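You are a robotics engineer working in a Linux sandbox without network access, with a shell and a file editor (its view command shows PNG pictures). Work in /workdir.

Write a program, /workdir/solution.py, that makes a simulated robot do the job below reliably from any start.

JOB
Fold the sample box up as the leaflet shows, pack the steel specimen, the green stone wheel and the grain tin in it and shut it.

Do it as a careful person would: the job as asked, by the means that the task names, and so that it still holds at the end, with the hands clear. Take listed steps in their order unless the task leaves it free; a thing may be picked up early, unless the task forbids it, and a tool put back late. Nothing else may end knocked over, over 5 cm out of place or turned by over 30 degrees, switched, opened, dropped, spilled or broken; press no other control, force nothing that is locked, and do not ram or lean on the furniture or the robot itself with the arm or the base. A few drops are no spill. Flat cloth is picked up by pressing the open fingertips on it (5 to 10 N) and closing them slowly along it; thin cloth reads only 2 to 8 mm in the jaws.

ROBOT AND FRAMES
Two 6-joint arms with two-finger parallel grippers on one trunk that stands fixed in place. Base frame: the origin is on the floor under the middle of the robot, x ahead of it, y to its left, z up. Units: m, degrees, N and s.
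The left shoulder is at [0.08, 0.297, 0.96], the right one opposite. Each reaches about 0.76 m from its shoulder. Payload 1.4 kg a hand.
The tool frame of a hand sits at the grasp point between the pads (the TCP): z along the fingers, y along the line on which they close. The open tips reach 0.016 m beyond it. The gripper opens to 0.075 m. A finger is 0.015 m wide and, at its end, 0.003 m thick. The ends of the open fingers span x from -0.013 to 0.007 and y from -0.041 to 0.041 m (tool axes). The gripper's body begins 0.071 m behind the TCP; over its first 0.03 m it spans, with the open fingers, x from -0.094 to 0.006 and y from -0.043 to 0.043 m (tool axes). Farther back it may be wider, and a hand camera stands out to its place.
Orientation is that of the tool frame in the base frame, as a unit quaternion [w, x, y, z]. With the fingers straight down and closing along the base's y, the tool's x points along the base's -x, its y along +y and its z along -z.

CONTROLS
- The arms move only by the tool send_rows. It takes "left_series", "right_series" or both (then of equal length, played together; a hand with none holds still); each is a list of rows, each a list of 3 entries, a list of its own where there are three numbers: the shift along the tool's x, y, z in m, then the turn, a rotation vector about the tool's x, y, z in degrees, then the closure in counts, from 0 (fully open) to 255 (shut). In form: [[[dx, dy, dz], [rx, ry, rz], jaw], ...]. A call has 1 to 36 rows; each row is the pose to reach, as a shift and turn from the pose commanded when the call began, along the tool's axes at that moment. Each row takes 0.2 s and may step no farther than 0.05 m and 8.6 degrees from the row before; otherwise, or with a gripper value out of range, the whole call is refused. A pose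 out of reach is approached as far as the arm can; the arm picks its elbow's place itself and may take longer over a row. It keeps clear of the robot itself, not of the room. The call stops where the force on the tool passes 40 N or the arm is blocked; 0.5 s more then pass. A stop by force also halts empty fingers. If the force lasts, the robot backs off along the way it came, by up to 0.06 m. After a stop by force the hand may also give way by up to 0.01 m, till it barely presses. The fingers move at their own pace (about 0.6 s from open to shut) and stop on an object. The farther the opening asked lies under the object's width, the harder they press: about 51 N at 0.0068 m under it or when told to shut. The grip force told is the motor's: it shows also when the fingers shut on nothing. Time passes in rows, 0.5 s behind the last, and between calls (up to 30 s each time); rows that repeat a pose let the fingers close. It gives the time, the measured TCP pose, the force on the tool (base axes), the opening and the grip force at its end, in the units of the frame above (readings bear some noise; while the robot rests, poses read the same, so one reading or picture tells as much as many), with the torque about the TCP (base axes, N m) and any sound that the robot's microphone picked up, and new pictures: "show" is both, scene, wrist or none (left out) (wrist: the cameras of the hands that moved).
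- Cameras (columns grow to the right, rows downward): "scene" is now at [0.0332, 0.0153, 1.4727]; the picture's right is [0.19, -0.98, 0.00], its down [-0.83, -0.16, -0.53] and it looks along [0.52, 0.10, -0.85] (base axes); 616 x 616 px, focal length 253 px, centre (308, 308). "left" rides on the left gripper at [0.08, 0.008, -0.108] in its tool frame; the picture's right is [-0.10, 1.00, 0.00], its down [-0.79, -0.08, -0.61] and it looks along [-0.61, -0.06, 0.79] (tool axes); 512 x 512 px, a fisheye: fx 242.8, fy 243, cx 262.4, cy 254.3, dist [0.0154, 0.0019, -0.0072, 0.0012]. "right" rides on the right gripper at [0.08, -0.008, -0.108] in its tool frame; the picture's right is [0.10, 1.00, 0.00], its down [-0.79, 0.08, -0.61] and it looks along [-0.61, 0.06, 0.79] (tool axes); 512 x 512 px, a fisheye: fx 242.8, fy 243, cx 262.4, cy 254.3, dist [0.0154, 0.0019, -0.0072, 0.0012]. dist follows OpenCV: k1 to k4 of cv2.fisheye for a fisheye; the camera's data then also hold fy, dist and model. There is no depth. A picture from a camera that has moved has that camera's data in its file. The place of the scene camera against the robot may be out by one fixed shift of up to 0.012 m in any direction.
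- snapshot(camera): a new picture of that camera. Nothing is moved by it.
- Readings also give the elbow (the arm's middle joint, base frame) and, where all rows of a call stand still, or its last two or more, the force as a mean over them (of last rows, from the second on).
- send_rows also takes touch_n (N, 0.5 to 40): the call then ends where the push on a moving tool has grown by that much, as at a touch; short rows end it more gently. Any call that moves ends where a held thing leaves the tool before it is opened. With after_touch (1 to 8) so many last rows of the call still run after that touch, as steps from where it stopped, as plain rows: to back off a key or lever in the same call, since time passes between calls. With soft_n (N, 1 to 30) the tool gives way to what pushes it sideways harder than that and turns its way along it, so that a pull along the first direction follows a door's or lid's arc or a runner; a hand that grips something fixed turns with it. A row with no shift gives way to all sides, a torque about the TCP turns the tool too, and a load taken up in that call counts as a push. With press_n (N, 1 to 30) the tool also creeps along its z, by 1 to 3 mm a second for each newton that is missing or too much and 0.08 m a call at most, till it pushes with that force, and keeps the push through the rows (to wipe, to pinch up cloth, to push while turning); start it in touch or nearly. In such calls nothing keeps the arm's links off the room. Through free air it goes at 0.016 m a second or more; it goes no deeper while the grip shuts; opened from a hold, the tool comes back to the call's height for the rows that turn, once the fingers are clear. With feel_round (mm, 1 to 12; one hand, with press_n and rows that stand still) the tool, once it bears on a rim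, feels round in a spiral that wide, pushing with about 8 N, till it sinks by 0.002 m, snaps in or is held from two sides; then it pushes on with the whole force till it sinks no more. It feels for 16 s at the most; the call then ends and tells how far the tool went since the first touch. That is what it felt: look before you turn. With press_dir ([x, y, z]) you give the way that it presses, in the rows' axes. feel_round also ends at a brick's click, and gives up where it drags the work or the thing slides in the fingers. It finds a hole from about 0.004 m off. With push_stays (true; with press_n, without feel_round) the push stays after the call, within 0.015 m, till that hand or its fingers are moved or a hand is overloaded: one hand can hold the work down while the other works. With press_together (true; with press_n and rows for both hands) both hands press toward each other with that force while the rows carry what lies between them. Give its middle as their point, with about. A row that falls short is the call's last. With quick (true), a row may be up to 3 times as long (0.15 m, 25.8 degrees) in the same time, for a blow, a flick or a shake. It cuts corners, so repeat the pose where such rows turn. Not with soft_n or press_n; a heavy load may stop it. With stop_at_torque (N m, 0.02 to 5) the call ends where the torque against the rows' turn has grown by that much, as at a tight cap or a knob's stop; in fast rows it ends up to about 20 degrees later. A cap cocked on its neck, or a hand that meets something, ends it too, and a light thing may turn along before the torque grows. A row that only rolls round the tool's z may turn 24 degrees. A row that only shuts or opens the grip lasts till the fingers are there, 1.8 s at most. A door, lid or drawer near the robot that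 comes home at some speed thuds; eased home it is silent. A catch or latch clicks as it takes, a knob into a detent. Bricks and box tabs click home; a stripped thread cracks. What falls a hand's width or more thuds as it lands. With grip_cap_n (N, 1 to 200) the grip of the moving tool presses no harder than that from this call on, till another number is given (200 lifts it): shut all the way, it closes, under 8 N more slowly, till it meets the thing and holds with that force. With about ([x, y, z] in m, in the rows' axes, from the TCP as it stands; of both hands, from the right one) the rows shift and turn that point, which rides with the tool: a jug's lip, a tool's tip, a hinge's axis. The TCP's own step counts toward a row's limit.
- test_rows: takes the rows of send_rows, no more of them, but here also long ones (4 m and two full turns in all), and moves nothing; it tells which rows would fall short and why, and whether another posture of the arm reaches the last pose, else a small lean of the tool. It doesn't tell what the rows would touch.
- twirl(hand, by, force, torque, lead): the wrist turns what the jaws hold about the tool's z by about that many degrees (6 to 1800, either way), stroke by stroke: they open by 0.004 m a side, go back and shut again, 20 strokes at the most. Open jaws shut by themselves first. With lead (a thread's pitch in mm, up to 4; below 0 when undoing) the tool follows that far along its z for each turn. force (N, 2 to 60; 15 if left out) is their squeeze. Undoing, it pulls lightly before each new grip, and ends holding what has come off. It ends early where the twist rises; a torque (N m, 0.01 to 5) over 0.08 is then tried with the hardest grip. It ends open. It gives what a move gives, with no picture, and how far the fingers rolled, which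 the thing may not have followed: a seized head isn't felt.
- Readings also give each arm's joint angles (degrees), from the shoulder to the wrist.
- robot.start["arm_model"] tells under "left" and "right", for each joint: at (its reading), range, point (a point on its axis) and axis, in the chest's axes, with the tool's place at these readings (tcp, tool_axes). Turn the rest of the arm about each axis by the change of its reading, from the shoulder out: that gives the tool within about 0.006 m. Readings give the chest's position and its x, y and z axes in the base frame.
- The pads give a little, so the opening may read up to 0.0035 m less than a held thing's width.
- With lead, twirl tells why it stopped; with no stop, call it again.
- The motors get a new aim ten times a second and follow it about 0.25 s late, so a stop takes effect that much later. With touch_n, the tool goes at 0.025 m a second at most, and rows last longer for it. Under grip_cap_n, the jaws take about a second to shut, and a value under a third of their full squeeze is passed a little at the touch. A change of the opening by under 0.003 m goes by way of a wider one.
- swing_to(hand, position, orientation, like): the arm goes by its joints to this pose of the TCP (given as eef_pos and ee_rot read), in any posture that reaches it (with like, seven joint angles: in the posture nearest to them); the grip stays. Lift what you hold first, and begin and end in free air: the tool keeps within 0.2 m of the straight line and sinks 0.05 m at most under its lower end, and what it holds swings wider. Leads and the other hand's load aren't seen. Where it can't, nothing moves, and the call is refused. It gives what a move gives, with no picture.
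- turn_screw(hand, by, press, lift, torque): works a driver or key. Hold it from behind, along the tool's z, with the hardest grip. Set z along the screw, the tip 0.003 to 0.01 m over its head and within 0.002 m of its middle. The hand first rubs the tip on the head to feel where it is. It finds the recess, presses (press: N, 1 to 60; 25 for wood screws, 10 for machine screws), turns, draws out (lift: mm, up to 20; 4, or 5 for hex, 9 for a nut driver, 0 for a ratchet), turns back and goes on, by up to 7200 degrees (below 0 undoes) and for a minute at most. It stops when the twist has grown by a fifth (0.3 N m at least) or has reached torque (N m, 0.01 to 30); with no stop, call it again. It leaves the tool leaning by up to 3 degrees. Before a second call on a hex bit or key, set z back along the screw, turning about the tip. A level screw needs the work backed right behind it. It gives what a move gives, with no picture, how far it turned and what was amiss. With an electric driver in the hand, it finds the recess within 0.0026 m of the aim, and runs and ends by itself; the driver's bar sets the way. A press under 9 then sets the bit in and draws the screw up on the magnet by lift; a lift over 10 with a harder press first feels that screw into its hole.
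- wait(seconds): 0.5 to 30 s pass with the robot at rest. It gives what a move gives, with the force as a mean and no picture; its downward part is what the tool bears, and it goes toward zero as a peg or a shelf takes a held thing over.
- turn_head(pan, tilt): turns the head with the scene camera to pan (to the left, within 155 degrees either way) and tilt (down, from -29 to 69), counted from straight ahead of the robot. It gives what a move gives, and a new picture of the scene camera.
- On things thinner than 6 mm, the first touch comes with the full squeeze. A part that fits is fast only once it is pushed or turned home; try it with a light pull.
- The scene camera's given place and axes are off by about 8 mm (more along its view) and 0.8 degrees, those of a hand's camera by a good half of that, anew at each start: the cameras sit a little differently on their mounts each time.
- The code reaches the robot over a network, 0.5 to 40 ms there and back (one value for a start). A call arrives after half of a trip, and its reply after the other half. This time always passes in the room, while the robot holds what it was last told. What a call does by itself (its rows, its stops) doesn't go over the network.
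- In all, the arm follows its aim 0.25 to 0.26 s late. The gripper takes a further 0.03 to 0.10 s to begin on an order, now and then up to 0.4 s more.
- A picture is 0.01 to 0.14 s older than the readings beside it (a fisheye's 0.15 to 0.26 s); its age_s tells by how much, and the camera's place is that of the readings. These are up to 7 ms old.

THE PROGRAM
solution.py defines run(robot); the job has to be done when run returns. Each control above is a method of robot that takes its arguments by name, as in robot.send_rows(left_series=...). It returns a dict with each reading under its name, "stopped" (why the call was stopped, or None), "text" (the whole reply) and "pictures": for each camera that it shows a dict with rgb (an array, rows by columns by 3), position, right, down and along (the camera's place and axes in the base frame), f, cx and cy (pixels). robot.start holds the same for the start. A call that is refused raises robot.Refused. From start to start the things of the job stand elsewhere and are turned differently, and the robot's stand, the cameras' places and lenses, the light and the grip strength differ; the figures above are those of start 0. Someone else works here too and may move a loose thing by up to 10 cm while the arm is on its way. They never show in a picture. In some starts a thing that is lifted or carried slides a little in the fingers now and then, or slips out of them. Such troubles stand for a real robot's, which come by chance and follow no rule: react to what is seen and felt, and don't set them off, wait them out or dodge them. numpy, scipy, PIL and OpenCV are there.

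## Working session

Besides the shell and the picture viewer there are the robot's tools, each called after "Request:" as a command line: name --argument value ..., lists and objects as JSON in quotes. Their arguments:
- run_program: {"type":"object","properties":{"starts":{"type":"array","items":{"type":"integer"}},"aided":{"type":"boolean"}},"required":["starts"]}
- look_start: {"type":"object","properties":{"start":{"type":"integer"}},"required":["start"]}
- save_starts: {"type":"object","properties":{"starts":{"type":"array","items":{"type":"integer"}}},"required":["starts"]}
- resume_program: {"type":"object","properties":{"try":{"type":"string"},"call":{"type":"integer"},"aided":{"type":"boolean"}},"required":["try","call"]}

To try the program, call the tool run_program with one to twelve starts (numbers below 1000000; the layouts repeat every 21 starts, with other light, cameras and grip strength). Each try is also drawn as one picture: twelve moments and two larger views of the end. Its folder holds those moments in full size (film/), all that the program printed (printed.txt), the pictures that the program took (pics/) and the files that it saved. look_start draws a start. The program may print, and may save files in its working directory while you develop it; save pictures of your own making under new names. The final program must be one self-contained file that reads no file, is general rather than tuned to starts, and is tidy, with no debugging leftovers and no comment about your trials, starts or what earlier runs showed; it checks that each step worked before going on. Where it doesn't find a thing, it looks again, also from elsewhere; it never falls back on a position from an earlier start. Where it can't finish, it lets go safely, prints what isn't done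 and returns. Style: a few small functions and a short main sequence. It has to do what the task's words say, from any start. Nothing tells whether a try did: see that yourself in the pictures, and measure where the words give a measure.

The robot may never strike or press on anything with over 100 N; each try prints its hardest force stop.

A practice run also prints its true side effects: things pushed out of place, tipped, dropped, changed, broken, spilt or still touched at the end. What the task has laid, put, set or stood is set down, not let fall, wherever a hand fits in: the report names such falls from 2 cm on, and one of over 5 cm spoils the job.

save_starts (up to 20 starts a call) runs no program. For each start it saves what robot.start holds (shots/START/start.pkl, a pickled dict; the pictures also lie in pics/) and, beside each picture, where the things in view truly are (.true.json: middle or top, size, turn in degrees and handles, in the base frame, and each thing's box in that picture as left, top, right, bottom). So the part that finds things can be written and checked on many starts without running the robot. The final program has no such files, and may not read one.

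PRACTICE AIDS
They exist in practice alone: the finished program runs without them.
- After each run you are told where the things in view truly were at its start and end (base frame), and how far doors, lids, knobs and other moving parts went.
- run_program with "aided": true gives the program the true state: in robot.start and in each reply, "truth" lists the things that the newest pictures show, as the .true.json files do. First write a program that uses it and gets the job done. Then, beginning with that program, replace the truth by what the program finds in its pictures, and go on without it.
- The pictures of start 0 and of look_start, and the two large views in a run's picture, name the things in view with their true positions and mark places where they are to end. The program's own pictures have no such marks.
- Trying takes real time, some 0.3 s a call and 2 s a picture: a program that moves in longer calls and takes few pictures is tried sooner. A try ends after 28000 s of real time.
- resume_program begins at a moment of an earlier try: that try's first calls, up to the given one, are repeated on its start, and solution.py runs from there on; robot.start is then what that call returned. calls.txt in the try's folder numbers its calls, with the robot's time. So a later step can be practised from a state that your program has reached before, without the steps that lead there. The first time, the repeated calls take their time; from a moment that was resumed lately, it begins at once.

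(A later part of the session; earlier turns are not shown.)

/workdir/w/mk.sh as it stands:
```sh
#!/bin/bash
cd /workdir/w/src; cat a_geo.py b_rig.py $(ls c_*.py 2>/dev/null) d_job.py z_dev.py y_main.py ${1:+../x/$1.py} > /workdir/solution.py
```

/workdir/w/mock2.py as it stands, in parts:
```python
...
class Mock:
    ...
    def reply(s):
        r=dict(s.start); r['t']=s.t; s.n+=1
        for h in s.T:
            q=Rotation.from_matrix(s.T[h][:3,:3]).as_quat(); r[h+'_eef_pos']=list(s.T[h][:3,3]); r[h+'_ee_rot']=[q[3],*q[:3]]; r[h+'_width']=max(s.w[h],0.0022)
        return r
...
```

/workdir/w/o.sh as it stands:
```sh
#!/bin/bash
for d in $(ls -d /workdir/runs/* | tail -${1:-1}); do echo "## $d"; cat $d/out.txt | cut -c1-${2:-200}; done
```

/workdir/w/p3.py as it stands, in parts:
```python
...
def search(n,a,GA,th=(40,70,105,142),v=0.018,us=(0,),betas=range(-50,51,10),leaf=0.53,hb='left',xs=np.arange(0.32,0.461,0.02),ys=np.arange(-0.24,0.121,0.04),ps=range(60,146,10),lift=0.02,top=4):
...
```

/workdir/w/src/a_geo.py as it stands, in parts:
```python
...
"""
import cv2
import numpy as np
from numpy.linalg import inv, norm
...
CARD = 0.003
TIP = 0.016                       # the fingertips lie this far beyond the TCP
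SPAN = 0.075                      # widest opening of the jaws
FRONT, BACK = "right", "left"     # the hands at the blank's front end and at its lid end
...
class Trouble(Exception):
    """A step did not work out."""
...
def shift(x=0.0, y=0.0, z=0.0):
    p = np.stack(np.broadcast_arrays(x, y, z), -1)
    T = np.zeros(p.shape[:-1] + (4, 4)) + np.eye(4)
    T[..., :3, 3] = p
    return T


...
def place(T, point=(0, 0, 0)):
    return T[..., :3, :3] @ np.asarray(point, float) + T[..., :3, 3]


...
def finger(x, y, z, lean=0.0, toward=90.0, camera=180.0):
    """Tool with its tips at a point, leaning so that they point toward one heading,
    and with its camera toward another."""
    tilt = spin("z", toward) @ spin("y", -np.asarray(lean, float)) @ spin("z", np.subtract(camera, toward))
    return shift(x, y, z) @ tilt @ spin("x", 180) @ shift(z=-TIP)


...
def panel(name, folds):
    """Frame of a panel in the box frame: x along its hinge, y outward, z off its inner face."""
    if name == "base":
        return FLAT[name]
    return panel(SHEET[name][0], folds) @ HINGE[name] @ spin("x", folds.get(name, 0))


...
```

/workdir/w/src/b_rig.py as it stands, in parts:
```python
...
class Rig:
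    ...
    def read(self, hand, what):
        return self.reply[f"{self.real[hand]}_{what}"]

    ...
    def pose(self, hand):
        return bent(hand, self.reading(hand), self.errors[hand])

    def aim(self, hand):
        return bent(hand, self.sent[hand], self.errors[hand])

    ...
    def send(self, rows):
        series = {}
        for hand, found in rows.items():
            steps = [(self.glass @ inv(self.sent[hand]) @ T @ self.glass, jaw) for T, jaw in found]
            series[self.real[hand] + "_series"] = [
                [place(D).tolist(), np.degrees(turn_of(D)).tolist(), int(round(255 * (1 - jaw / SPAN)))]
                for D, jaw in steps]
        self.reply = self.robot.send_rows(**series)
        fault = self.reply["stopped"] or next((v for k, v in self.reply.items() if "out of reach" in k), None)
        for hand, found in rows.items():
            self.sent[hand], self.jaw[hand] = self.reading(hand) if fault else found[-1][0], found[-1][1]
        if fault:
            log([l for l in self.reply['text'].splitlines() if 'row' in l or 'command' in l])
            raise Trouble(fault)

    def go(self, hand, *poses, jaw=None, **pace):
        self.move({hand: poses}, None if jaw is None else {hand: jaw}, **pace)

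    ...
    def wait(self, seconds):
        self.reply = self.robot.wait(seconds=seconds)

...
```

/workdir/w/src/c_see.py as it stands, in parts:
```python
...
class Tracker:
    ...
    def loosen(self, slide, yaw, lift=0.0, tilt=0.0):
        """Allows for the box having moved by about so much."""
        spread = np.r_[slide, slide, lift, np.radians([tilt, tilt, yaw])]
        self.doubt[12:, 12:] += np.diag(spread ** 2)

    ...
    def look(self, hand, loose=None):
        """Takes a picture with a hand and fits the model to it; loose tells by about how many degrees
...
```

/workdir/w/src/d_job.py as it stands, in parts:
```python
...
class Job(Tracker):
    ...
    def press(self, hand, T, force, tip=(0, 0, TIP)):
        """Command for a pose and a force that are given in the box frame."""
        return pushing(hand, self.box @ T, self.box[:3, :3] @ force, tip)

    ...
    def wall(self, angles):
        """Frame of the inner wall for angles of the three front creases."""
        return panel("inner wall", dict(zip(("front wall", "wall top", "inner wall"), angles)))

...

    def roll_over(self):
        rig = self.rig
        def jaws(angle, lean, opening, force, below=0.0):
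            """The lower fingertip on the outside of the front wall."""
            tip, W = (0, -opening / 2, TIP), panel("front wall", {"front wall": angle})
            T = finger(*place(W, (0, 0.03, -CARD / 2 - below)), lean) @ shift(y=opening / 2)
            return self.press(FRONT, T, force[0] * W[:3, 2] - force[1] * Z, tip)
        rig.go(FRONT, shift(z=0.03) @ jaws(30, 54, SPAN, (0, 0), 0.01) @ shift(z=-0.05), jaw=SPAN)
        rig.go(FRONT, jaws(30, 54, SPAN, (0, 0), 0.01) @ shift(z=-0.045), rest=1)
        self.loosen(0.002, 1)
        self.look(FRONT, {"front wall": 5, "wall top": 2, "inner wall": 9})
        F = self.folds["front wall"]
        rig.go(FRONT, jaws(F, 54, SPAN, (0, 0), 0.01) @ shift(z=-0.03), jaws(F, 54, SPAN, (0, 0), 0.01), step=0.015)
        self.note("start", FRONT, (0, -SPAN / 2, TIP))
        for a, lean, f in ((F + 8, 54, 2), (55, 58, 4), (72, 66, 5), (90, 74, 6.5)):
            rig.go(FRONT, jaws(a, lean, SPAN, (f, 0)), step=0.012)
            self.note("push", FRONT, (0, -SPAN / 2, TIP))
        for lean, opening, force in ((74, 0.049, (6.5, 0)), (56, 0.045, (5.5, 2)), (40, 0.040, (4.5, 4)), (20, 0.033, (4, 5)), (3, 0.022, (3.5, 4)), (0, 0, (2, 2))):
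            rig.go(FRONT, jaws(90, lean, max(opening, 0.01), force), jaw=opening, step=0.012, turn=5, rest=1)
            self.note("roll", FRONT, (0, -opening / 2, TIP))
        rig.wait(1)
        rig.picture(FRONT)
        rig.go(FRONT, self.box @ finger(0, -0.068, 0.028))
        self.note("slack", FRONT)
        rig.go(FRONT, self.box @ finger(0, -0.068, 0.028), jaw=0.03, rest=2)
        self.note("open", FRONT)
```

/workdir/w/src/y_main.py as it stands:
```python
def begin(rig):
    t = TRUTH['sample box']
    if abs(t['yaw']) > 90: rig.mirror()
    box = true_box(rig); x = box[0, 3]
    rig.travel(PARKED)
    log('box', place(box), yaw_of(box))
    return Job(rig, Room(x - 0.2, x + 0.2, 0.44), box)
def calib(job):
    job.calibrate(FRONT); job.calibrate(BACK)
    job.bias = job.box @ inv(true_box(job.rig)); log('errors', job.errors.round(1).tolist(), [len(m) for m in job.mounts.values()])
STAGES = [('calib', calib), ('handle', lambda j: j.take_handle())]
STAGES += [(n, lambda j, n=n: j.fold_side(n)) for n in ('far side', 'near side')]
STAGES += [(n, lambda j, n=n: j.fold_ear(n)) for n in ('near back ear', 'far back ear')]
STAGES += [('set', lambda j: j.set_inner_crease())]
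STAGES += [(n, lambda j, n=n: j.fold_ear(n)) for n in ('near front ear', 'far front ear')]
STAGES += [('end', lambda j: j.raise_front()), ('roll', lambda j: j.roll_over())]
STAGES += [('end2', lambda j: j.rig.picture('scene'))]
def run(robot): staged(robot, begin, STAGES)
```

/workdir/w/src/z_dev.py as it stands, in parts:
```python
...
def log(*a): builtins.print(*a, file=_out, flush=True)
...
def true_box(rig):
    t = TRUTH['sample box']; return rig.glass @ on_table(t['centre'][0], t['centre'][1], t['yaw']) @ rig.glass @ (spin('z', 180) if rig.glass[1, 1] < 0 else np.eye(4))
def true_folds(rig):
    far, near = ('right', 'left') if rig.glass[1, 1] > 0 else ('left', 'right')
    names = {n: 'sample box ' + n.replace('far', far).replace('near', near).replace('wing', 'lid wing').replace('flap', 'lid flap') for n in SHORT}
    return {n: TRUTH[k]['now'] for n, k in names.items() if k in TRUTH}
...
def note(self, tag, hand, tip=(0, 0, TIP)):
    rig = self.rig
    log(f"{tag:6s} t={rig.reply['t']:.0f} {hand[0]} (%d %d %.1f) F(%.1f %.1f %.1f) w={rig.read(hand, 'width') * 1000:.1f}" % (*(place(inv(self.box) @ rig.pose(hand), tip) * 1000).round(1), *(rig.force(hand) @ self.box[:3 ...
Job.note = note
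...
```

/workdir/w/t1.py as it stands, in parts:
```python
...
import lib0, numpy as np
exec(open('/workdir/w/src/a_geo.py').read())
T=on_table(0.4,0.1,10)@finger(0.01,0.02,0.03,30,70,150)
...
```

View /workdir/w/leaf.png

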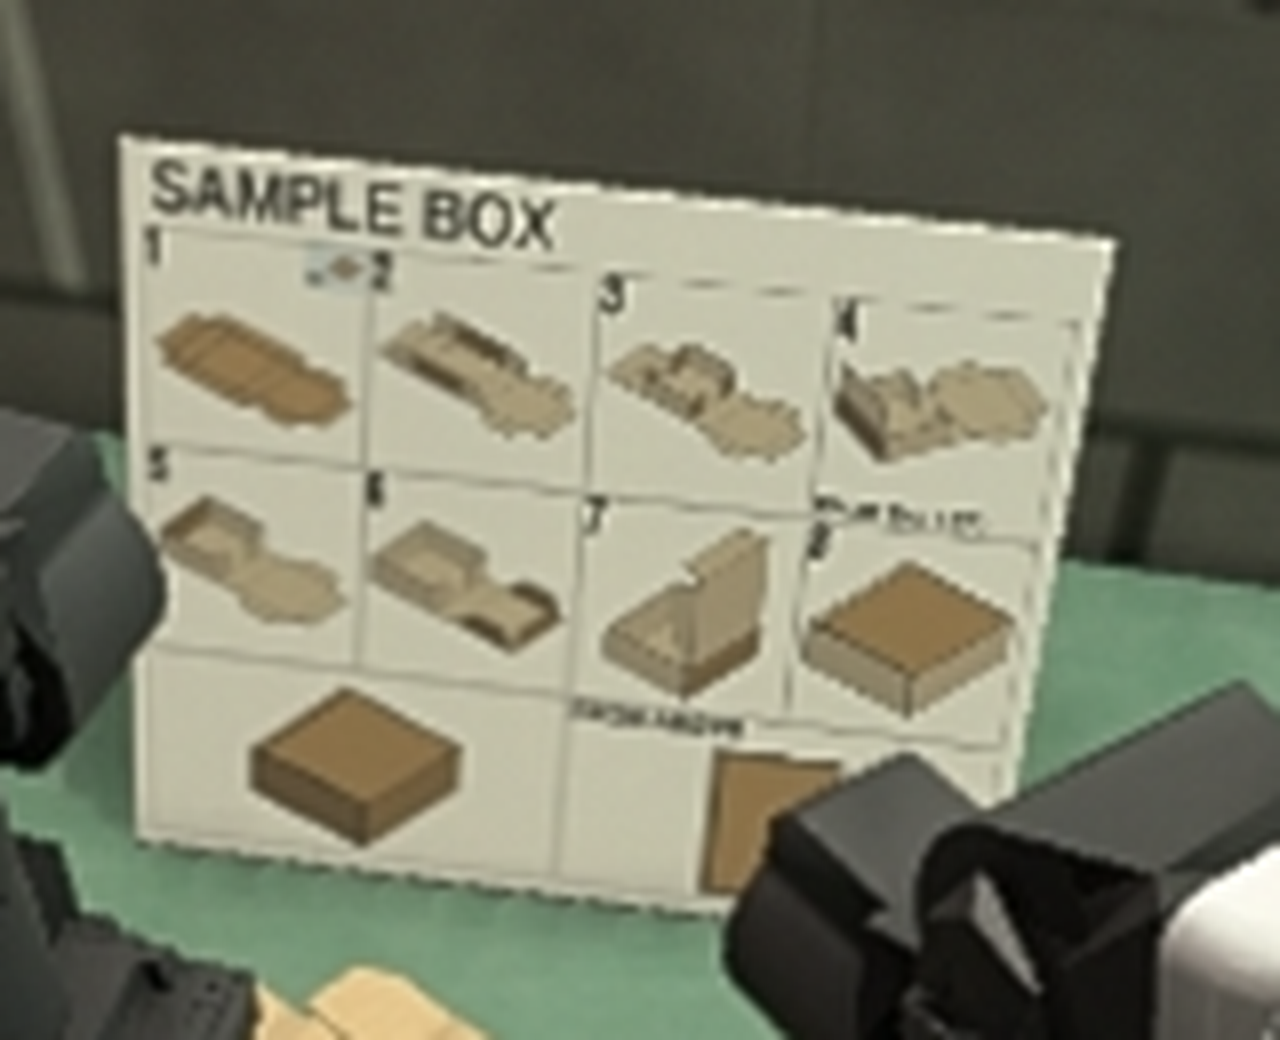

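View /workdir/runs/044_start18/film.png

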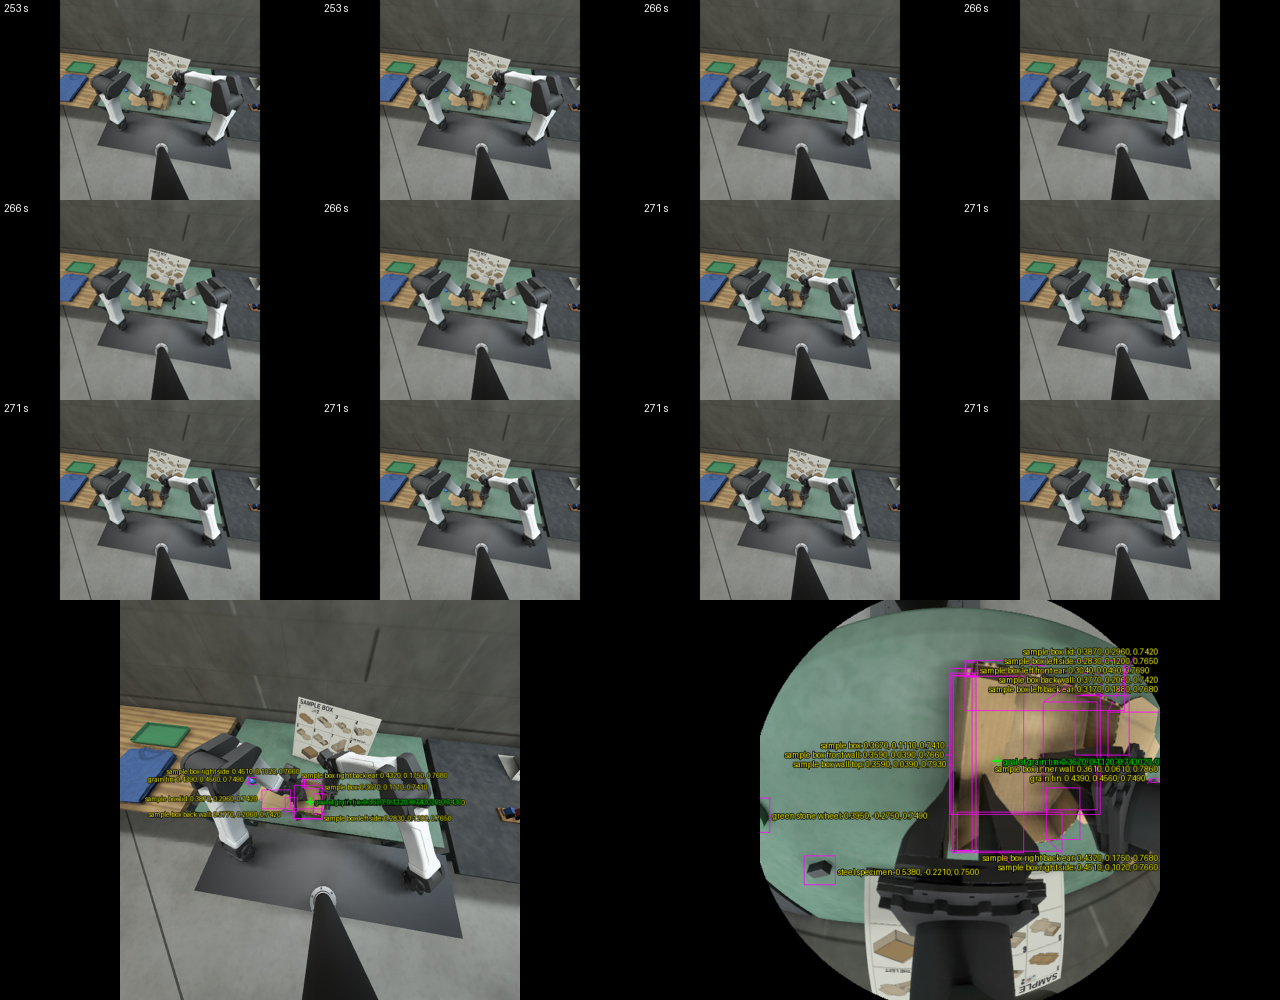

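```bash
cd /workdir/w; python - <<'E'
import re
p='src/b_rig.py'; s=open(p).read()
s=s.replace('''        if fault:
            log([l for l in self.reply['text'].splitlines() if 'row' in l or 'command' in l])
            raise Trouble(fault)
''','''        if fault and "left the tool" in fault:
            log('   ', fault[:60])
            done = int(re.search(r"row (\\d+)", fault)[1]) - 1
            self.send({hand: found[done:] for hand, found in rows.items()})
        elif fault:
            log([l for l in self.reply['text'].splitlines() if 'row' in l or 'command' in l])
            raise Trouble(fault)
''')
open(p,'w').write(s)
p='src/a_geo.py'; s=open(p).read()
s=s.replace('import cv2\n','import re\n\nimport cv2\n')
open(p,'w').write(s)
p='src/d_job.py'; s=open(p).read()
s=s.replace("(20, 0.033, (4, 5)), (3, 0.022, (3.5, 4)), (0, 0, (2, 2))):","(20, 0.033, (4, 5)), (10, 0.026, (4, 5)), (3, 0.019, (3.5, 4)), (0, 0.013, (3, 4)), (0, 0, (2, 4))):")
open(p,'w').write(s)
E
./mk.sh
```

```text
(no output)
```

Request:
resume_program --try "042_start18" --call 145 --aided true

```text
start 18: the program ran to its end; ended at 280 s after 23 calls; force stops 0; side effects: sample box is still touched; sample box inner is still touched; picture: runs/045_start18/film.png
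truly, at the start (base frame, m): sample box middle [0.359, 0.009, 0.741], turned 5.0 degrees; steel specimen middle [0.538, -0.221, 0.75], turned 108.0 degrees; sample box inside top [0.359, 0.011, 0.743], turned 5.0 degrees; green stone wheel middle [0.395, -0.275, 0.749], turned 56.0 degrees; grain tin middle [0.439, 0.456, 0.749], turned 141.0 degrees; sample box inner wall middle [0.372, -0.14, 0.741], turned to 0.0 degrees (shut 90.0, open 0.0); sample box lid middle [0.344, 0.195, 0.741], turned to 0.0 degrees (shut 90.0, open 0.0); sample box wall top middle [0.37, -0.113, 0.741], turned to -0.0 degrees (shut 90.0, open 0.0); sample box back wall middle [0.352, 0.105, 0.741], turned to -0.0 degrees (shut 90.0, open 0.0); sample box front wall middle [0.367, -0.086, 0.741], turned to -0.0 degrees (shut 90.0, open 0.0); sample box right lid wing middle [0.439, 0.206, 0.741], turned to 0.0 degrees (shut 90.0, open 0.0); sample box right back ear middle [0.457, 0.113, 0.741], turned to 0.0 degrees (shut 90.0, open 0.0); sample box left lid wing middle [0.249, 0.19, 0.741], turned to 0.0 degrees (shut 90.0, open 0.0); sample box lid flap middle [0.337, 0.281, 0.741], turned to 0.0 degrees (shut 90.0, open 0.0); sample box left front ear middle [0.262, -0.096, 0.741], turned to -0.0 degrees (shut 90.0, open 0.0); sample box left back ear middle [0.246, 0.096, 0.741], turned to 0.0 degrees (shut 90.0, open 0.0)
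truly, at the end (base frame, m): sample box middle [0.367, 0.111, 0.741], turned -6.0 degrees; steel specimen middle [0.538, -0.221, 0.75], turned 108.0 degrees; sample box inside top [0.367, 0.113, 0.743], turned -6.0 degrees; green stone wheel middle [0.395, -0.275, 0.749], turned 56.0 degrees; grain tin middle [0.439, 0.456, 0.749], turned 141.0 degrees; sample box wall top middle [0.359, 0.039, 0.793], turned to 29.0 degrees (shut 90.0, open 0.0); sample box inner wall middle [0.361, 0.057, 0.779], turned to 108.2 degrees (shut 90.0, open 0.0); sample box front wall middle [0.359, 0.039, 0.766], turned to 86.7 degrees (shut 90.0, open 0.0); sample box right front ear middle [0.413, 0.037, 0.767], turned to 89.2 degrees (shut 90.0, open 0.0); sample box left front ear middle [0.306, 0.049, 0.767], turned to 89.2 degrees (shut 90.0, open 0.0); sample box left back ear middle [0.319, 0.189, 0.767], turned to 82.7 degrees (shut 90.0, open 0.0); sample box back wall middle [0.377, 0.206, 0.742], turned to 0.2 degrees (shut 90.0, open 0.0); sample box left side middle [0.285, 0.12, 0.766], turned to 87.1 degrees (shut 90.0, open 0.0); sample box right back ear middle [0.43, 0.176, 0.767], turned to 83.1 degrees (shut 90.0, open 0.0); sample box right side middle [0.449, 0.102, 0.766], turned to 87.1 degrees (shut 90.0, open 0.0); sample box lid middle [0.387, 0.296, 0.742], turned to -0.2 degrees (shut 90.0, open 0.0)
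truly, parts that move: sample box inner wall turns from 90 (shut) to 0 (open) degrees: 0 at the start, 0 to 125 on the way, 108.2 at the end; sample box lid turns from 90 (shut) to 0 (open) degrees: 0 at the start, -0.2 to 0 on the way, -0.2 at the end; sample box wall top turns from 90 (shut) to 0 (open) degrees: -0 at the start, -0.8 to 44.1 on the way, 29 at the end; sample box back wall turns from 90 (shut) to 0 (open) degrees: -0 at the start, -0 to 0.2 on the way, 0.2 at the end; sample box front wall turns from 90 (shut) to 0 (open) degrees: -0 at the start, -0 to 90.6 on the way, 86.7 at the end; sample box right lid wing turns from 90 (shut) to 0 (open) degrees: 0 at the start, 0 to 0 on the way, 0 at the end; sample box right back ear turns from 90 (shut) to 0 (open) degrees: 0 at the start, 0 to 83.2 on the way, 83.1 at the end; sample box left lid wing turns from 90 (shut) to 0 (open) degrees: 0 at the start, 0 to 0 on the way, 0 at the end
```

```bash
cd /workdir/w; ./o.sh
```

```text
## /workdir/runs/045_start18
==== roll (call 146)
look149 r 230/17 d(-1 0 0|0 -0 0) F:32/30 T:2/-1 I:39/47 box(2 2) y-1 z0 t0 S=84 s=82 Ef=82 ef=82 Eb=83 eb=83 F=30 I=47 
start  t=260 r (-1 -104 9.4) F(0.0 -1.1 0.6) w=74.9 box(2 2) y-1 z0 t0 
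push   t=261 r (1 -95 20.7) F(-0.7 -0.3 -1.7) w=74.9 box(2 2) y-1 z0 t0 F=37 
push   t=262 r (1 -87 27.4) F(0.2 -1.5 -3.0) w=74.9 box(2 2) y-1 z0 t0 F=54 
push   t=263 r (1 -80 32.2) F(1.1 -3.5 -2.2) w=74.9 box(2 2) y-1 z0 t0 Ef=86 ef=86 F=71 
push   t=264 r (1 -69 34.6) F(0.8 -4.9 0.6) w=74.9 box(2 2) y-1 z0 t0 Ef=91 ef=91 F=91 
roll   t=265 r (0 -68 38.9) F(-1.1 -5.5 2.0) w=49.2 box(2 3) y0 z0 t0 
roll   t=266 r (1 -68 35.8) F(1.5 -2.3 0.7) w=45.3 box(3 4) y0 z0 t0 I=56 
roll   t=268 r (1 -67 30.5) F(0.2 -1.7 1.6) w=40.2 box(3 4) y0 z0 t0 T=5 I=85 
roll   t=270 r (3 -67 31.7) F(0.9 -2.6 4.1) w=31.2 box(3 4) y0 z0 t0 T=8 I=109 
roll   t=271 r (3 -65 34.7) F(0.7 -3.8 5.1) w=26.3 box(3 4) y0 z0 t0 T=10 I=113 
roll   t=273 r (3 -64 35.6) F(-1.0 -4.4 3.9) w=21.0 box(3 4) y0 z0 t0 T=18 I=118 
roll   t=274 r (3 -63 35.3) F(-0.5 -3.7 3.7) w=18.3 box(3 4) y0 z0 t0 s=85 T=23 
roll   t=275 r (3 -59 35.6) F(0.0 -2.6 5.1) w=14.8 box(3 4) y0 z0 t0 T=29 I=123 
slack  t=278 r (3 -61 35.6) F(1.3 1.1 2.4) w=9.6 box(3 4) y0 z0 t0 S=87 T=44 
open   t=279 r (5 -59 34.6) F(0.6 1.6 2.0) w=29.9 box(3 4) y0 z0 t0 F=87 T=29 I=108 
==== end2 (call 167)
```

```bash
cd /workdir/w; python - <<'E'
p='src/d_job.py'; s=open(p).read()
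i=s.index("    def roll_over(self):")
s=s[:i]+'''    def roll_over(self):
        rig = self.rig
        def jaws(angle, lean, opening, force, below=0.0):
            """The lower fingertip on the outside of the front wall."""
            tip, W = (0, -opening / 2, TIP), panel("front wall", {"front wall": angle})
            T = finger(*place(W, (0, 0.02, -CARD / 2 - below)), lean) @ shift(y=opening / 2)
            return self.press(FRONT, T, force[0] * W[:3, 2] - force[1] * Z, tip)
        rig.go(FRONT, shift(z=0.04) @ jaws(30, 54, SPAN, (0, 0), 0.006) @ shift(z=-0.06), jaw=SPAN)
        rig.go(FRONT, jaws(30, 54, SPAN, (0, 0), 0.006) @ shift(z=-0.055), rest=1)
        self.loosen(0.002, 1)
        self.look(FRONT, {"front wall": 5, "wall top": 2, "inner wall": 9})
        F = self.folds["front wall"]
        rig.go(FRONT, jaws(F, 58, SPAN, (0, 0), 0.008) @ shift(z=-0.04), jaws(F, 58, SPAN, (0, 0), 0.007), step=0.015)
        self.note("start", FRONT, (0, -SPAN / 2, TIP))
        for a, lean, f in ((F + 8, 58, 3), (55, 60, 5.5), (72, 66, 7), (90, 72, 8.5)):
            rig.go(FRONT, jaws(a, lean, SPAN, (f, 0)), step=0.012)
            self.note("push", FRONT, (0, -SPAN / 2, TIP))
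        for lean, opening, force in ((57, 0.062, (7, 1)), (42, 0.052, (5.5, 4)), (28, 0.041, (4.5, 5)), (13, 0.028, (4, 6)), (0, 0.018, (3, 6)), (0, 0, (1, 4))):
            rig.go(FRONT, jaws(90, lean, max(opening, 0.01), force), jaw=opening, step=0.012, turn=5, rest=1)
            self.note("roll", FRONT, (0, -opening / 2, TIP))
        rig.wait(2)
        self.note("wait", FRONT)

    def seat(self):
        rig = self.rig
        for f in (10, 20, 28):
            rig.go(FRONT, self.press(FRONT, finger(0, -0.068, 0.018), -f * Z), rest=1)
            self.note("down", FRONT)
        for w in (0.008, 0.012, 0.006, 0.012, 0):
            rig.go(FRONT, rig.aim(FRONT), jaw=w, rest=3)
            self.note("jaw", FRONT)
        rig.go(FRONT, self.box @ finger(0, -0.068, 0.018))
        self.note("slack", FRONT)
        rig.go(FRONT, rig.aim(FRONT), jaw=0.03, rest=2)
        self.note("open", FRONT)
'''
open(p,'w').write(s)
p='src/y_main.py'; s=open(p).read()
s=s.replace("STAGES += [('end2'","STAGES += [('seat', lambda j: j.seat())]\nSTAGES += [('end2'")
open(p,'w').write(s)
E
./mk.sh
```

```text
(no output)
```

Request:
resume_program --try "042_start18" --call 145 --aided true

```text
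start 18: the program ran to its end; ended at 282 s after 23 calls; force stops 1, the hardest at 40 N; side effects: sample box is still touched; sample box inner is still touched; picture: runs/046_start18/film.png
truly, at the start (base frame, m): sample box middle [0.359, 0.009, 0.741], turned 5.0 degrees; steel specimen middle [0.538, -0.221, 0.75], turned 108.0 degrees; sample box inside top [0.359, 0.011, 0.743], turned 5.0 degrees; green stone wheel middle [0.395, -0.275, 0.749], turned 56.0 degrees; grain tin middle [0.439, 0.456, 0.749], turned 141.0 degrees; sample box inner wall middle [0.372, -0.14, 0.741], turned to 0.0 degrees (shut 90.0, open 0.0); sample box lid middle [0.344, 0.195, 0.741], turned to 0.0 degrees (shut 90.0, open 0.0); sample box wall top middle [0.37, -0.113, 0.741], turned to -0.0 degrees (shut 90.0, open 0.0); sample box back wall middle [0.352, 0.105, 0.741], turned to -0.0 degrees (shut 90.0, open 0.0); sample box front wall middle [0.367, -0.086, 0.741], turned to -0.0 degrees (shut 90.0, open 0.0); sample box right lid wing middle [0.439, 0.206, 0.741], turned to 0.0 degrees (shut 90.0, open 0.0); sample box right back ear middle [0.457, 0.113, 0.741], turned to 0.0 degrees (shut 90.0, open 0.0); sample box left lid wing middle [0.249, 0.19, 0.741], turned to 0.0 degrees (shut 90.0, open 0.0); sample box lid flap middle [0.337, 0.281, 0.741], turned to 0.0 degrees (shut 90.0, open 0.0); sample box left front ear middle [0.262, -0.096, 0.741], turned to -0.0 degrees (shut 90.0, open 0.0); sample box left back ear middle [0.246, 0.096, 0.741], turned to 0.0 degrees (shut 90.0, open 0.0)
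truly, at the end (base frame, m): sample box middle [0.367, 0.109, 0.741], turned -6.0 degrees; steel specimen middle [0.538, -0.221, 0.75], turned 108.0 degrees; sample box inside top [0.367, 0.111, 0.743], turned -6.0 degrees; green stone wheel middle [0.395, -0.275, 0.749], turned 56.0 degrees; grain tin middle [0.439, 0.456, 0.749], turned 141.0 degrees; sample box front wall middle [0.359, 0.038, 0.766], turned to 89.7 degrees (shut 90.0, open 0.0); sample box inner wall middle [0.36, 0.049, 0.771], turned to 116.6 degrees (shut 90.0, open 0.0); sample box wall top middle [0.36, 0.041, 0.792], turned to 49.1 degrees (shut 90.0, open 0.0); sample box left front ear middle [0.307, 0.047, 0.767], turned to 89.6 degrees (shut 90.0, open 0.0); sample box right front ear middle [0.413, 0.036, 0.767], turned to 89.6 degrees (shut 90.0, open 0.0); sample box left back ear middle [0.319, 0.187, 0.767], turned to 82.7 degrees (shut 90.0, open 0.0); sample box back wall middle [0.377, 0.205, 0.742], turned to 0.1 degrees (shut 90.0, open 0.0); sample box right back ear middle [0.43, 0.175, 0.767], turned to 83.0 degrees (shut 90.0, open 0.0); sample box left side middle [0.285, 0.118, 0.766], turned to 87.7 degrees (shut 90.0, open 0.0); sample box right side middle [0.449, 0.101, 0.766], turned to 87.7 degrees (shut 90.0, open 0.0); sample box lid middle [0.386, 0.295, 0.742], turned to -0.1 degrees (shut 90.0, open 0.0)
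truly, parts that move: sample box inner wall turns from 90 (shut) to 0 (open) degrees: 0 at the start, 0 to 123.7 on the way, 116.6 at the end; sample box lid turns from 90 (shut) to 0 (open) degrees: 0 at the start, -0.6 to 0 on the way, -0.1 at the end; sample box wall top turns from 90 (shut) to 0 (open) degrees: -0 at the start, -0.8 to 56.1 on the way, 49.1 at the end; sample box back wall turns from 90 (shut) to 0 (open) degrees: -0 at the start, -0 to 0.5 on the way, 0.1 at the end; sample box front wall turns from 90 (shut) to 0 (open) degrees: -0 at the start, -0 to 90.6 on the way, 89.7 at the end; sample box right lid wing turns from 90 (shut) to 0 (open) degrees: 0 at the start, 0 to 0 on the way, 0 at the end; sample box right back ear turns from 90 (shut) to 0 (open) degrees: 0 at the start, 0 to 83.2 on the way, 83 at the end; sample box left lid wing turns from 90 (shut) to 0 (open) degrees: 0 at the start, 0 to 0.5 on the way, 0.5 at the end
```

```bash
cd /workdir/w; ./o.sh
```

```text
## /workdir/runs/046_start18
==== roll (call 146)
look149 r 246/6 d(-1 1 0|0 -0 0) F:33/30 T:2/-1 I:39/47 box(2 1) y-1 z0 t0 S=84 s=82 Ef=82 ef=82 Eb=83 eb=83 F=30 I=47 
start  t=260 r (0 -94 5.2) F(-0.1 -1.2 0.8) w=74.9 box(2 1) y-1 z0 t0 
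push   t=261 r (1 -87 13.6) F(-0.3 0.6 -2.9) w=74.9 box(2 1) y-1 z0 t0 F=36 
push   t=262 r (1 -82 18.2) F(0.8 -3.3 -3.5) w=74.9 box(2 1) y-1 z0 t0 F=51 
push   t=262 r (2 -77 21.7) F(0.3 -6.8 -0.5) w=74.9 box(2 2) y-1 z0 t0 Ef=86 ef=85 F=69 
push   t=263 r (2 -69 23.6) F(0.8 -6.9 -1.1) w=74.9 box(3 2) y0 z0 t0 Ef=91 ef=91 F=91 
roll   t=264 r (3 -67 26.1) F(0.6 -4.1 0.8) w=61.9 box(3 3) y0 z0 t0 I=55 
roll   t=266 r (3 -67 23.2) F(-0.5 -2.4 1.8) w=51.9 box(4 5) y0 z0 t0 T=5 I=82 
roll   t=268 r (3 -66 22.3) F(-0.7 -2.9 1.5) w=41.7 box(4 5) y0 z0 t0 T=8 I=105 
roll   t=270 r (4 -64 29.4) F(0.2 -4.0 8.3) w=28.6 box(4 6) y0 z0 t0 T=13 I=113 
roll   t=272 r (4 -64 30.4) F(-0.4 -5.6 8.3) w=20.3 box(4 6) y0 z0 t0 s=85 T=28 I=117 
roll   t=273 r (4 -58 31.1) F(1.1 -0.4 8.0) w=14.4 box(4 6) y0 z0 t0 T=36 I=122 
wait   t=275 r (4 -61 30.6) F(-0.4 -0.0 5.0) w=8.4 box(4 6) y0 z0 t0 S=87 T=53 
==== seat (call 162)
down   t=277 r (3 -62 29.4) F(1.3 2.0 13.1) w=8.2 box(4 6) y0 z0 t0 
down   t=278 r (4 -63 27.1) F(0.8 0.9 21.8) w=8.2 box(4 6) y0 z0 t0 T=55 
down   t=279 r (1 -64 24.5) F(1.7 2.7 30.2) w=8.2 box(4 6) y0 z0 t0 
jaw    t=281 r (1 -65 23.4) F(0.2 0.6 29.0) w=8.2 box(4 6) y0 z0 t0 
['stopped in row 2 (right hand): the force on the tool passed its limit at 40 N (the readings are from after the stop); the commanded pose is now the measured one']
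TROUBLE stopped in row 2 (right hand): the force on the tool passed its limit at 40 N (the readings are from after the stop); the commanded pose is now the measured one ['line 887, in seat', 'line 307
```

```bash
cd /workdir/w; python - <<'E'
p='src/z_dev.py'; s=open(p).read()
s=s.replace("""w={rig.read(hand, 'width') * 1000:.1f}" %""","""w={rig.read(hand, 'width') * 1000:.1f} g={rig.read(hand, 'grip_force'):.0f}" %""")
open(p,'w').write(s)
E
cat > x/5.py <<'E'
def roll_exp(self):
        rig = self.rig
        def jaws(angle, lean, opening, force, below=0.0):
            tip, W = (0, -opening / 2, TIP), panel("front wall", {"front wall": angle})
            T = finger(*place(W, (0, 0.02, -CARD / 2 - below)), lean) @ shift(y=opening / 2)
            return self.press(FRONT, T, force[0] * W[:3, 2] - force[1] * Z, tip)
        rig.go(FRONT, shift(z=0.04) @ jaws(30, 54, SPAN, (0, 0), 0.006) @ shift(z=-0.06), jaw=SPAN)
        F=31
        rig.go(FRONT, jaws(F, 58, SPAN, (0, 0), 0.008) @ shift(z=-0.04), jaws(F, 58, SPAN, (0, 0), 0.007), step=0.015)
        for a, lean, f in ((F + 8, 58, 3), (55, 60, 5.5), (72, 66, 7), (90, 72, 8.5)):
            rig.go(FRONT, jaws(a, lean, SPAN, (f, 0)), step=0.012)
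        def rep(tag):
            f=true_folds(rig); T=inv(self.bias@true_box(rig))@rig.pose(FRONT); w=rig.read(FRONT,'width')
            log(tag, f"t={rig.reply['t']:.1f} w={w*1000:.1f} g={rig.read(FRONT,'grip_force'):.1f} F={f['front wall']:.1f} T={f['wall top']:.1f} I={f['inner wall']:.1f}", (place(T,(0,w/2,TIP))[1:]*1000).round(), (place(T,(0,-w/2,TIP))[1:]*1000).round(), rig.force(FRONT)@self.box[:3,:3])
        for lean, opening, force in ((57, 0.062, (7, 1)), (50,0.057,(6,2)), (42, 0.052, (5.5, 4)), (35,0.046,(5,4)), (28, 0.041, (4.5, 5)), (20,0.034,(4,6)), (13, 0.028, (4, 7)), (6,0.023,(3,8)), (0, 0.018, (3, 8)), (0,0.013,(2,8)), (0,0.009,(1,8)), (0, 0, (1, 8))):
            rig.go(FRONT, jaws(90, lean, max(opening, 0.01), force), jaw=opening, step=0.012, turn=5, rest=1)
            rep(f'{opening*1000:.0f}'); rig.wait(3); rep('   ')
        rig.wait(10); rep('   ')
        rig.go(FRONT, self.box @ finger(0, -0.064, 0.028))
        for w in (0.009,0.013,0.018,0.024,0.032,0.042):
            rig.go(FRONT, self.box @ finger(0, -0.069+w/2, 0.028), jaw=w, rest=3); rep(f'{w*1000:.0f}')
        rig.go(FRONT, self.box @ finger(0, -0.069, 0.06), self.box @ finger(0, -0.08, 0.13), jaw=0.075, rest=3); rep('free')
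        rig.wait(5); rep('free')
STAGES[[n for n,_ in STAGES].index('roll'):]=[('roll',roll_exp)]
E
./mk.sh 5
```

```text
(no output)
```

Request:
resume_program --try "042_start18" --call 145 --aided true

```text
start 18: the program ran to its end; ended at 298 s after 25 calls; force stops 0; side effects: sample box front is still touched; sample box inner is still touched; picture: runs/047_start18/film.png
truly, at the start (base frame, m): sample box middle [0.359, 0.009, 0.741], turned 5.0 degrees; steel specimen middle [0.538, -0.221, 0.75], turned 108.0 degrees; sample box inside top [0.359, 0.011, 0.743], turned 5.0 degrees; green stone wheel middle [0.395, -0.275, 0.749], turned 56.0 degrees; grain tin middle [0.439, 0.456, 0.749], turned 141.0 degrees; sample box inner wall middle [0.372, -0.14, 0.741], turned to 0.0 degrees (shut 90.0, open 0.0); sample box lid middle [0.344, 0.195, 0.741], turned to 0.0 degrees (shut 90.0, open 0.0); sample box wall top middle [0.37, -0.113, 0.741], turned to -0.0 degrees (shut 90.0, open 0.0); sample box back wall middle [0.352, 0.105, 0.741], turned to -0.0 degrees (shut 90.0, open 0.0); sample box front wall middle [0.367, -0.086, 0.741], turned to -0.0 degrees (shut 90.0, open 0.0); sample box right lid wing middle [0.439, 0.206, 0.741], turned to 0.0 degrees (shut 90.0, open 0.0); sample box right back ear middle [0.457, 0.113, 0.741], turned to 0.0 degrees (shut 90.0, open 0.0); sample box left lid wing middle [0.249, 0.19, 0.741], turned to 0.0 degrees (shut 90.0, open 0.0); sample box lid flap middle [0.337, 0.281, 0.741], turned to 0.0 degrees (shut 90.0, open 0.0); sample box left front ear middle [0.262, -0.096, 0.741], turned to -0.0 degrees (shut 90.0, open 0.0); sample box left back ear middle [0.246, 0.096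, 0.741], turned to 0.0 degrees (shut 90.0, open 0.0)
truly, at the end (base frame, m): sample box middle [0.37, 0.123, 0.742], turned -6.0 degrees; steel specimen middle [0.538, -0.221, 0.75], turned 108.0 degrees; sample box inside top [0.37, 0.125, 0.743], turned -6.0 degrees; grain tin middle [0.439, 0.456, 0.749], turned 141.0 degrees; sample box inner wall middle [0.364, 0.066, 0.776], turned to 130.8 degrees (shut 90.0, open 0.0); sample box front wall middle [0.363, 0.052, 0.766], turned to 89.8 degrees (shut 90.0, open 0.0); sample box wall top middle [0.363, 0.053, 0.793], turned to 16.8 degrees (shut 90.0, open 0.0); sample box right front ear middle [0.416, 0.05, 0.766], turned to 89.6 degrees (shut 90.0, open 0.0); sample box left front ear middle [0.31, 0.06, 0.766], turned to 89.6 degrees (shut 90.0, open 0.0); sample box left back ear middle [0.322, 0.2, 0.766], turned to 82.4 degrees (shut 90.0, open 0.0); sample box left side middle [0.288, 0.131, 0.766], turned to 88.1 degrees (shut 90.0, open 0.0); sample box back wall middle [0.38, 0.218, 0.742], turned to -0.0 degrees (shut 90.0, open 0.0); sample box right back ear middle [0.432, 0.189, 0.766], turned to 82.7 degrees (shut 90.0, open 0.0); sample box right side middle [0.452, 0.115, 0.766], turned to 88.1 degrees (shut 90.0, open 0.0); sample box lid middle [0.389, 0.309, 0.742], turned to 0.0 degrees (shut 90.0, open 0.0); sample box left lid wing middle [0.294, 0.321, 0.742], turned to 0.5 degrees (shut 90.0, open 0.0)
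truly, parts that move: sample box inner wall turns from 90 (shut) to 0 (open) degrees: 0 at the start, 0 to 133.5 on the way, 130.8 at the end; sample box lid turns from 90 (shut) to 0 (open) degrees: 0 at the start, -0.1 to 0 on the way, 0 at the end; sample box wall top turns from 90 (shut) to 0 (open) degrees: -0 at the start, -0.8 to 16.8 on the way, 16.8 at the end; sample box back wall turns from 90 (shut) to 0 (open) degrees: -0 at the start, -0 to 0.1 on the way, -0 at the end; sample box front wall turns from 90 (shut) to 0 (open) degrees: -0 at the start, -0 to 90.6 on the way, 89.8 at the end; sample box right lid wing turns from 90 (shut) to 0 (open) degrees: 0 at the start, 0 to 0 on the way, 0 at the end; sample box right back ear turns from 90 (shut) to 0 (open) degrees: 0 at the start, 0 to 83.2 on the way, 82.7 at the end; sample box left lid wing turns from 90 (shut) to 0 (open) degrees: 0 at the start, 0 to 0.5 on the way, 0.5 at the end
```

```bash
cd /workdir/w; ./o.sh
```

```text
## /workdir/runs/047_start18
==== roll (call 146)
62 t=263.9 w=62.1 g=0.4 F=90.5 T=0.4 I=55.8 [-37.  82.] [-68.  29.] [ 0.887 -3.921 -0.001]
    t=267.4 w=62.2 g=0.6 F=90.5 T=0.4 I=55.8 [-37.  82.] [-68.  29.] [-0.155 -4.453  0.7  ]
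57 t=268.5 w=57.3 g=0.0 F=90.5 T=2.3 I=67.3 [-33.  74.] [-68.  28.] [-0.079 -3.436  1.5  ]
    t=272.0 w=57.4 g=0.5 F=90.5 T=2.3 I=67.3 [-33.  74.] [-68.  28.] [-0.65  -4.514  2.9  ]
52 t=273.1 w=52.3 g=0.4 F=90.5 T=4.9 I=83.1 [-31.  62.] [-68.  25.] [-0.622 -1.487  1.3  ]
    t=276.6 w=52.6 g=0.1 F=90.6 T=4.9 I=83.2 [-30.  62.] [-68.  25.] [ 0.196 -2.394  1.8  ]
46 t=278.4 w=46.7 g=1.7 F=88.8 T=6.5 I=96.9 [-31.  53.] [-68.  25.] [ 0.16 -1.29  1.4 ]
    t=281.9 w=46.3 g=1.3 F=88.7 T=6.4 I=99.2 [-31.  52.] [-68.  24.] [ 0.037 -1.104  2.2  ]
41 t=283.1 w=41.0 g=1.4 F=90.6 T=7.5 I=105.5 [-32.  46.] [-67.  25.] [ 0.407 -2.469  1.6  ]
    t=286.6 w=41.0 g=1.2 F=90.6 T=7.5 I=105.4 [-31.  46.] [-67.  25.] [ 0.009 -4.13   4.2  ]
    stopped in row 3 (right hand): the held thing left the tool;
34 t=288.5 w=33.9 g=5.1 F=90.0 T=8.1 I=112.9 [-37.  42.] [-68.  28.] [0.685 0.185 3.3  ]
    t=292.0 w=34.7 g=2.7 F=89.0 T=8.1 I=117.8 [-37.  38.] [-68.  24.] [-0.023 -0.608  3.4  ]
    stopped in row 3 (right hand): the held thing left the tool;
28 t=294.1 w=28.7 g=4.0 F=90.1 T=8.5 I=131.3 [-40.  30.] [-68.  21.] [0.091 0.918 3.9  ]
    t=297.6 w=28.6 g=3.7 F=90.0 T=8.4 I=133.5 [-41.  28.] [-68.  19.] [0.5   0.868 3.3  ]
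    stopped in row 2 (right hand): the held thing left the tool;
Traceback (most recent call last):
  File "solution.py", line 965, in staged
    log(f'==== {name} (call {spy.n})'); f(job)
                                        ~^^^^^
  File "solution.py", line 1004, in roll_exp
    rig.go(FRONT, jaws(90, lean, max(opening, 0.01), force), jaw=opening, step=0.012, turn=5, rest=1)
    ~~~~~~^^^^^^^^^^^^^^^^^^^^^^^^^^^^^^^^^^^^^^^^^^^^^^^^^^^^^^^^^^^^^^^^^^^^^^^^^^^^^^^^^^^^^^^^^^^
  File "solution.py", line 307, in go
    self.move({hand: poses}, None if jaw is None else {hand: jaw}, **pace)
    ~~~~~~~~~^^^^^^^^^^^^^^^^^^^^^^^^^^^^^^^^^^^^^^^^^^^^^^^^^^^^^^^^^^^^^
  File "solution.py", line 285, in move
    self.send({hand: found[i:i + 36] for hand, found in rows.items()})
    ~~~~~~~~~^^^^^^^^^^^^^^^^^^^^^^^^^^^^^^^^^^^^^^^^^^^^^^^^^^^^^^^^^
  File "solution.py", line 301, in send
    self.send({hand: found[done:] for hand, found in rows.items()})
    ~~~~~~~~~^^^^^^^^^^^^^^^^^^^^^^^^^^^^^^^^^^^^^^^^^^^^^^^^^^^^^^
  File "solution.py", line 294, in send
    self.reply = self.robot.send_rows(**series)
                 ~~~~~~~~~~~~~~~~~~~~^^^^^^^^^^
  File "solution.py", line 910, in f
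    r = getattr(s._r, name)(**k); s.n += 1; s.absorb(r); return r
Refused: row 1 steps farther than a row can; nothing moved
```

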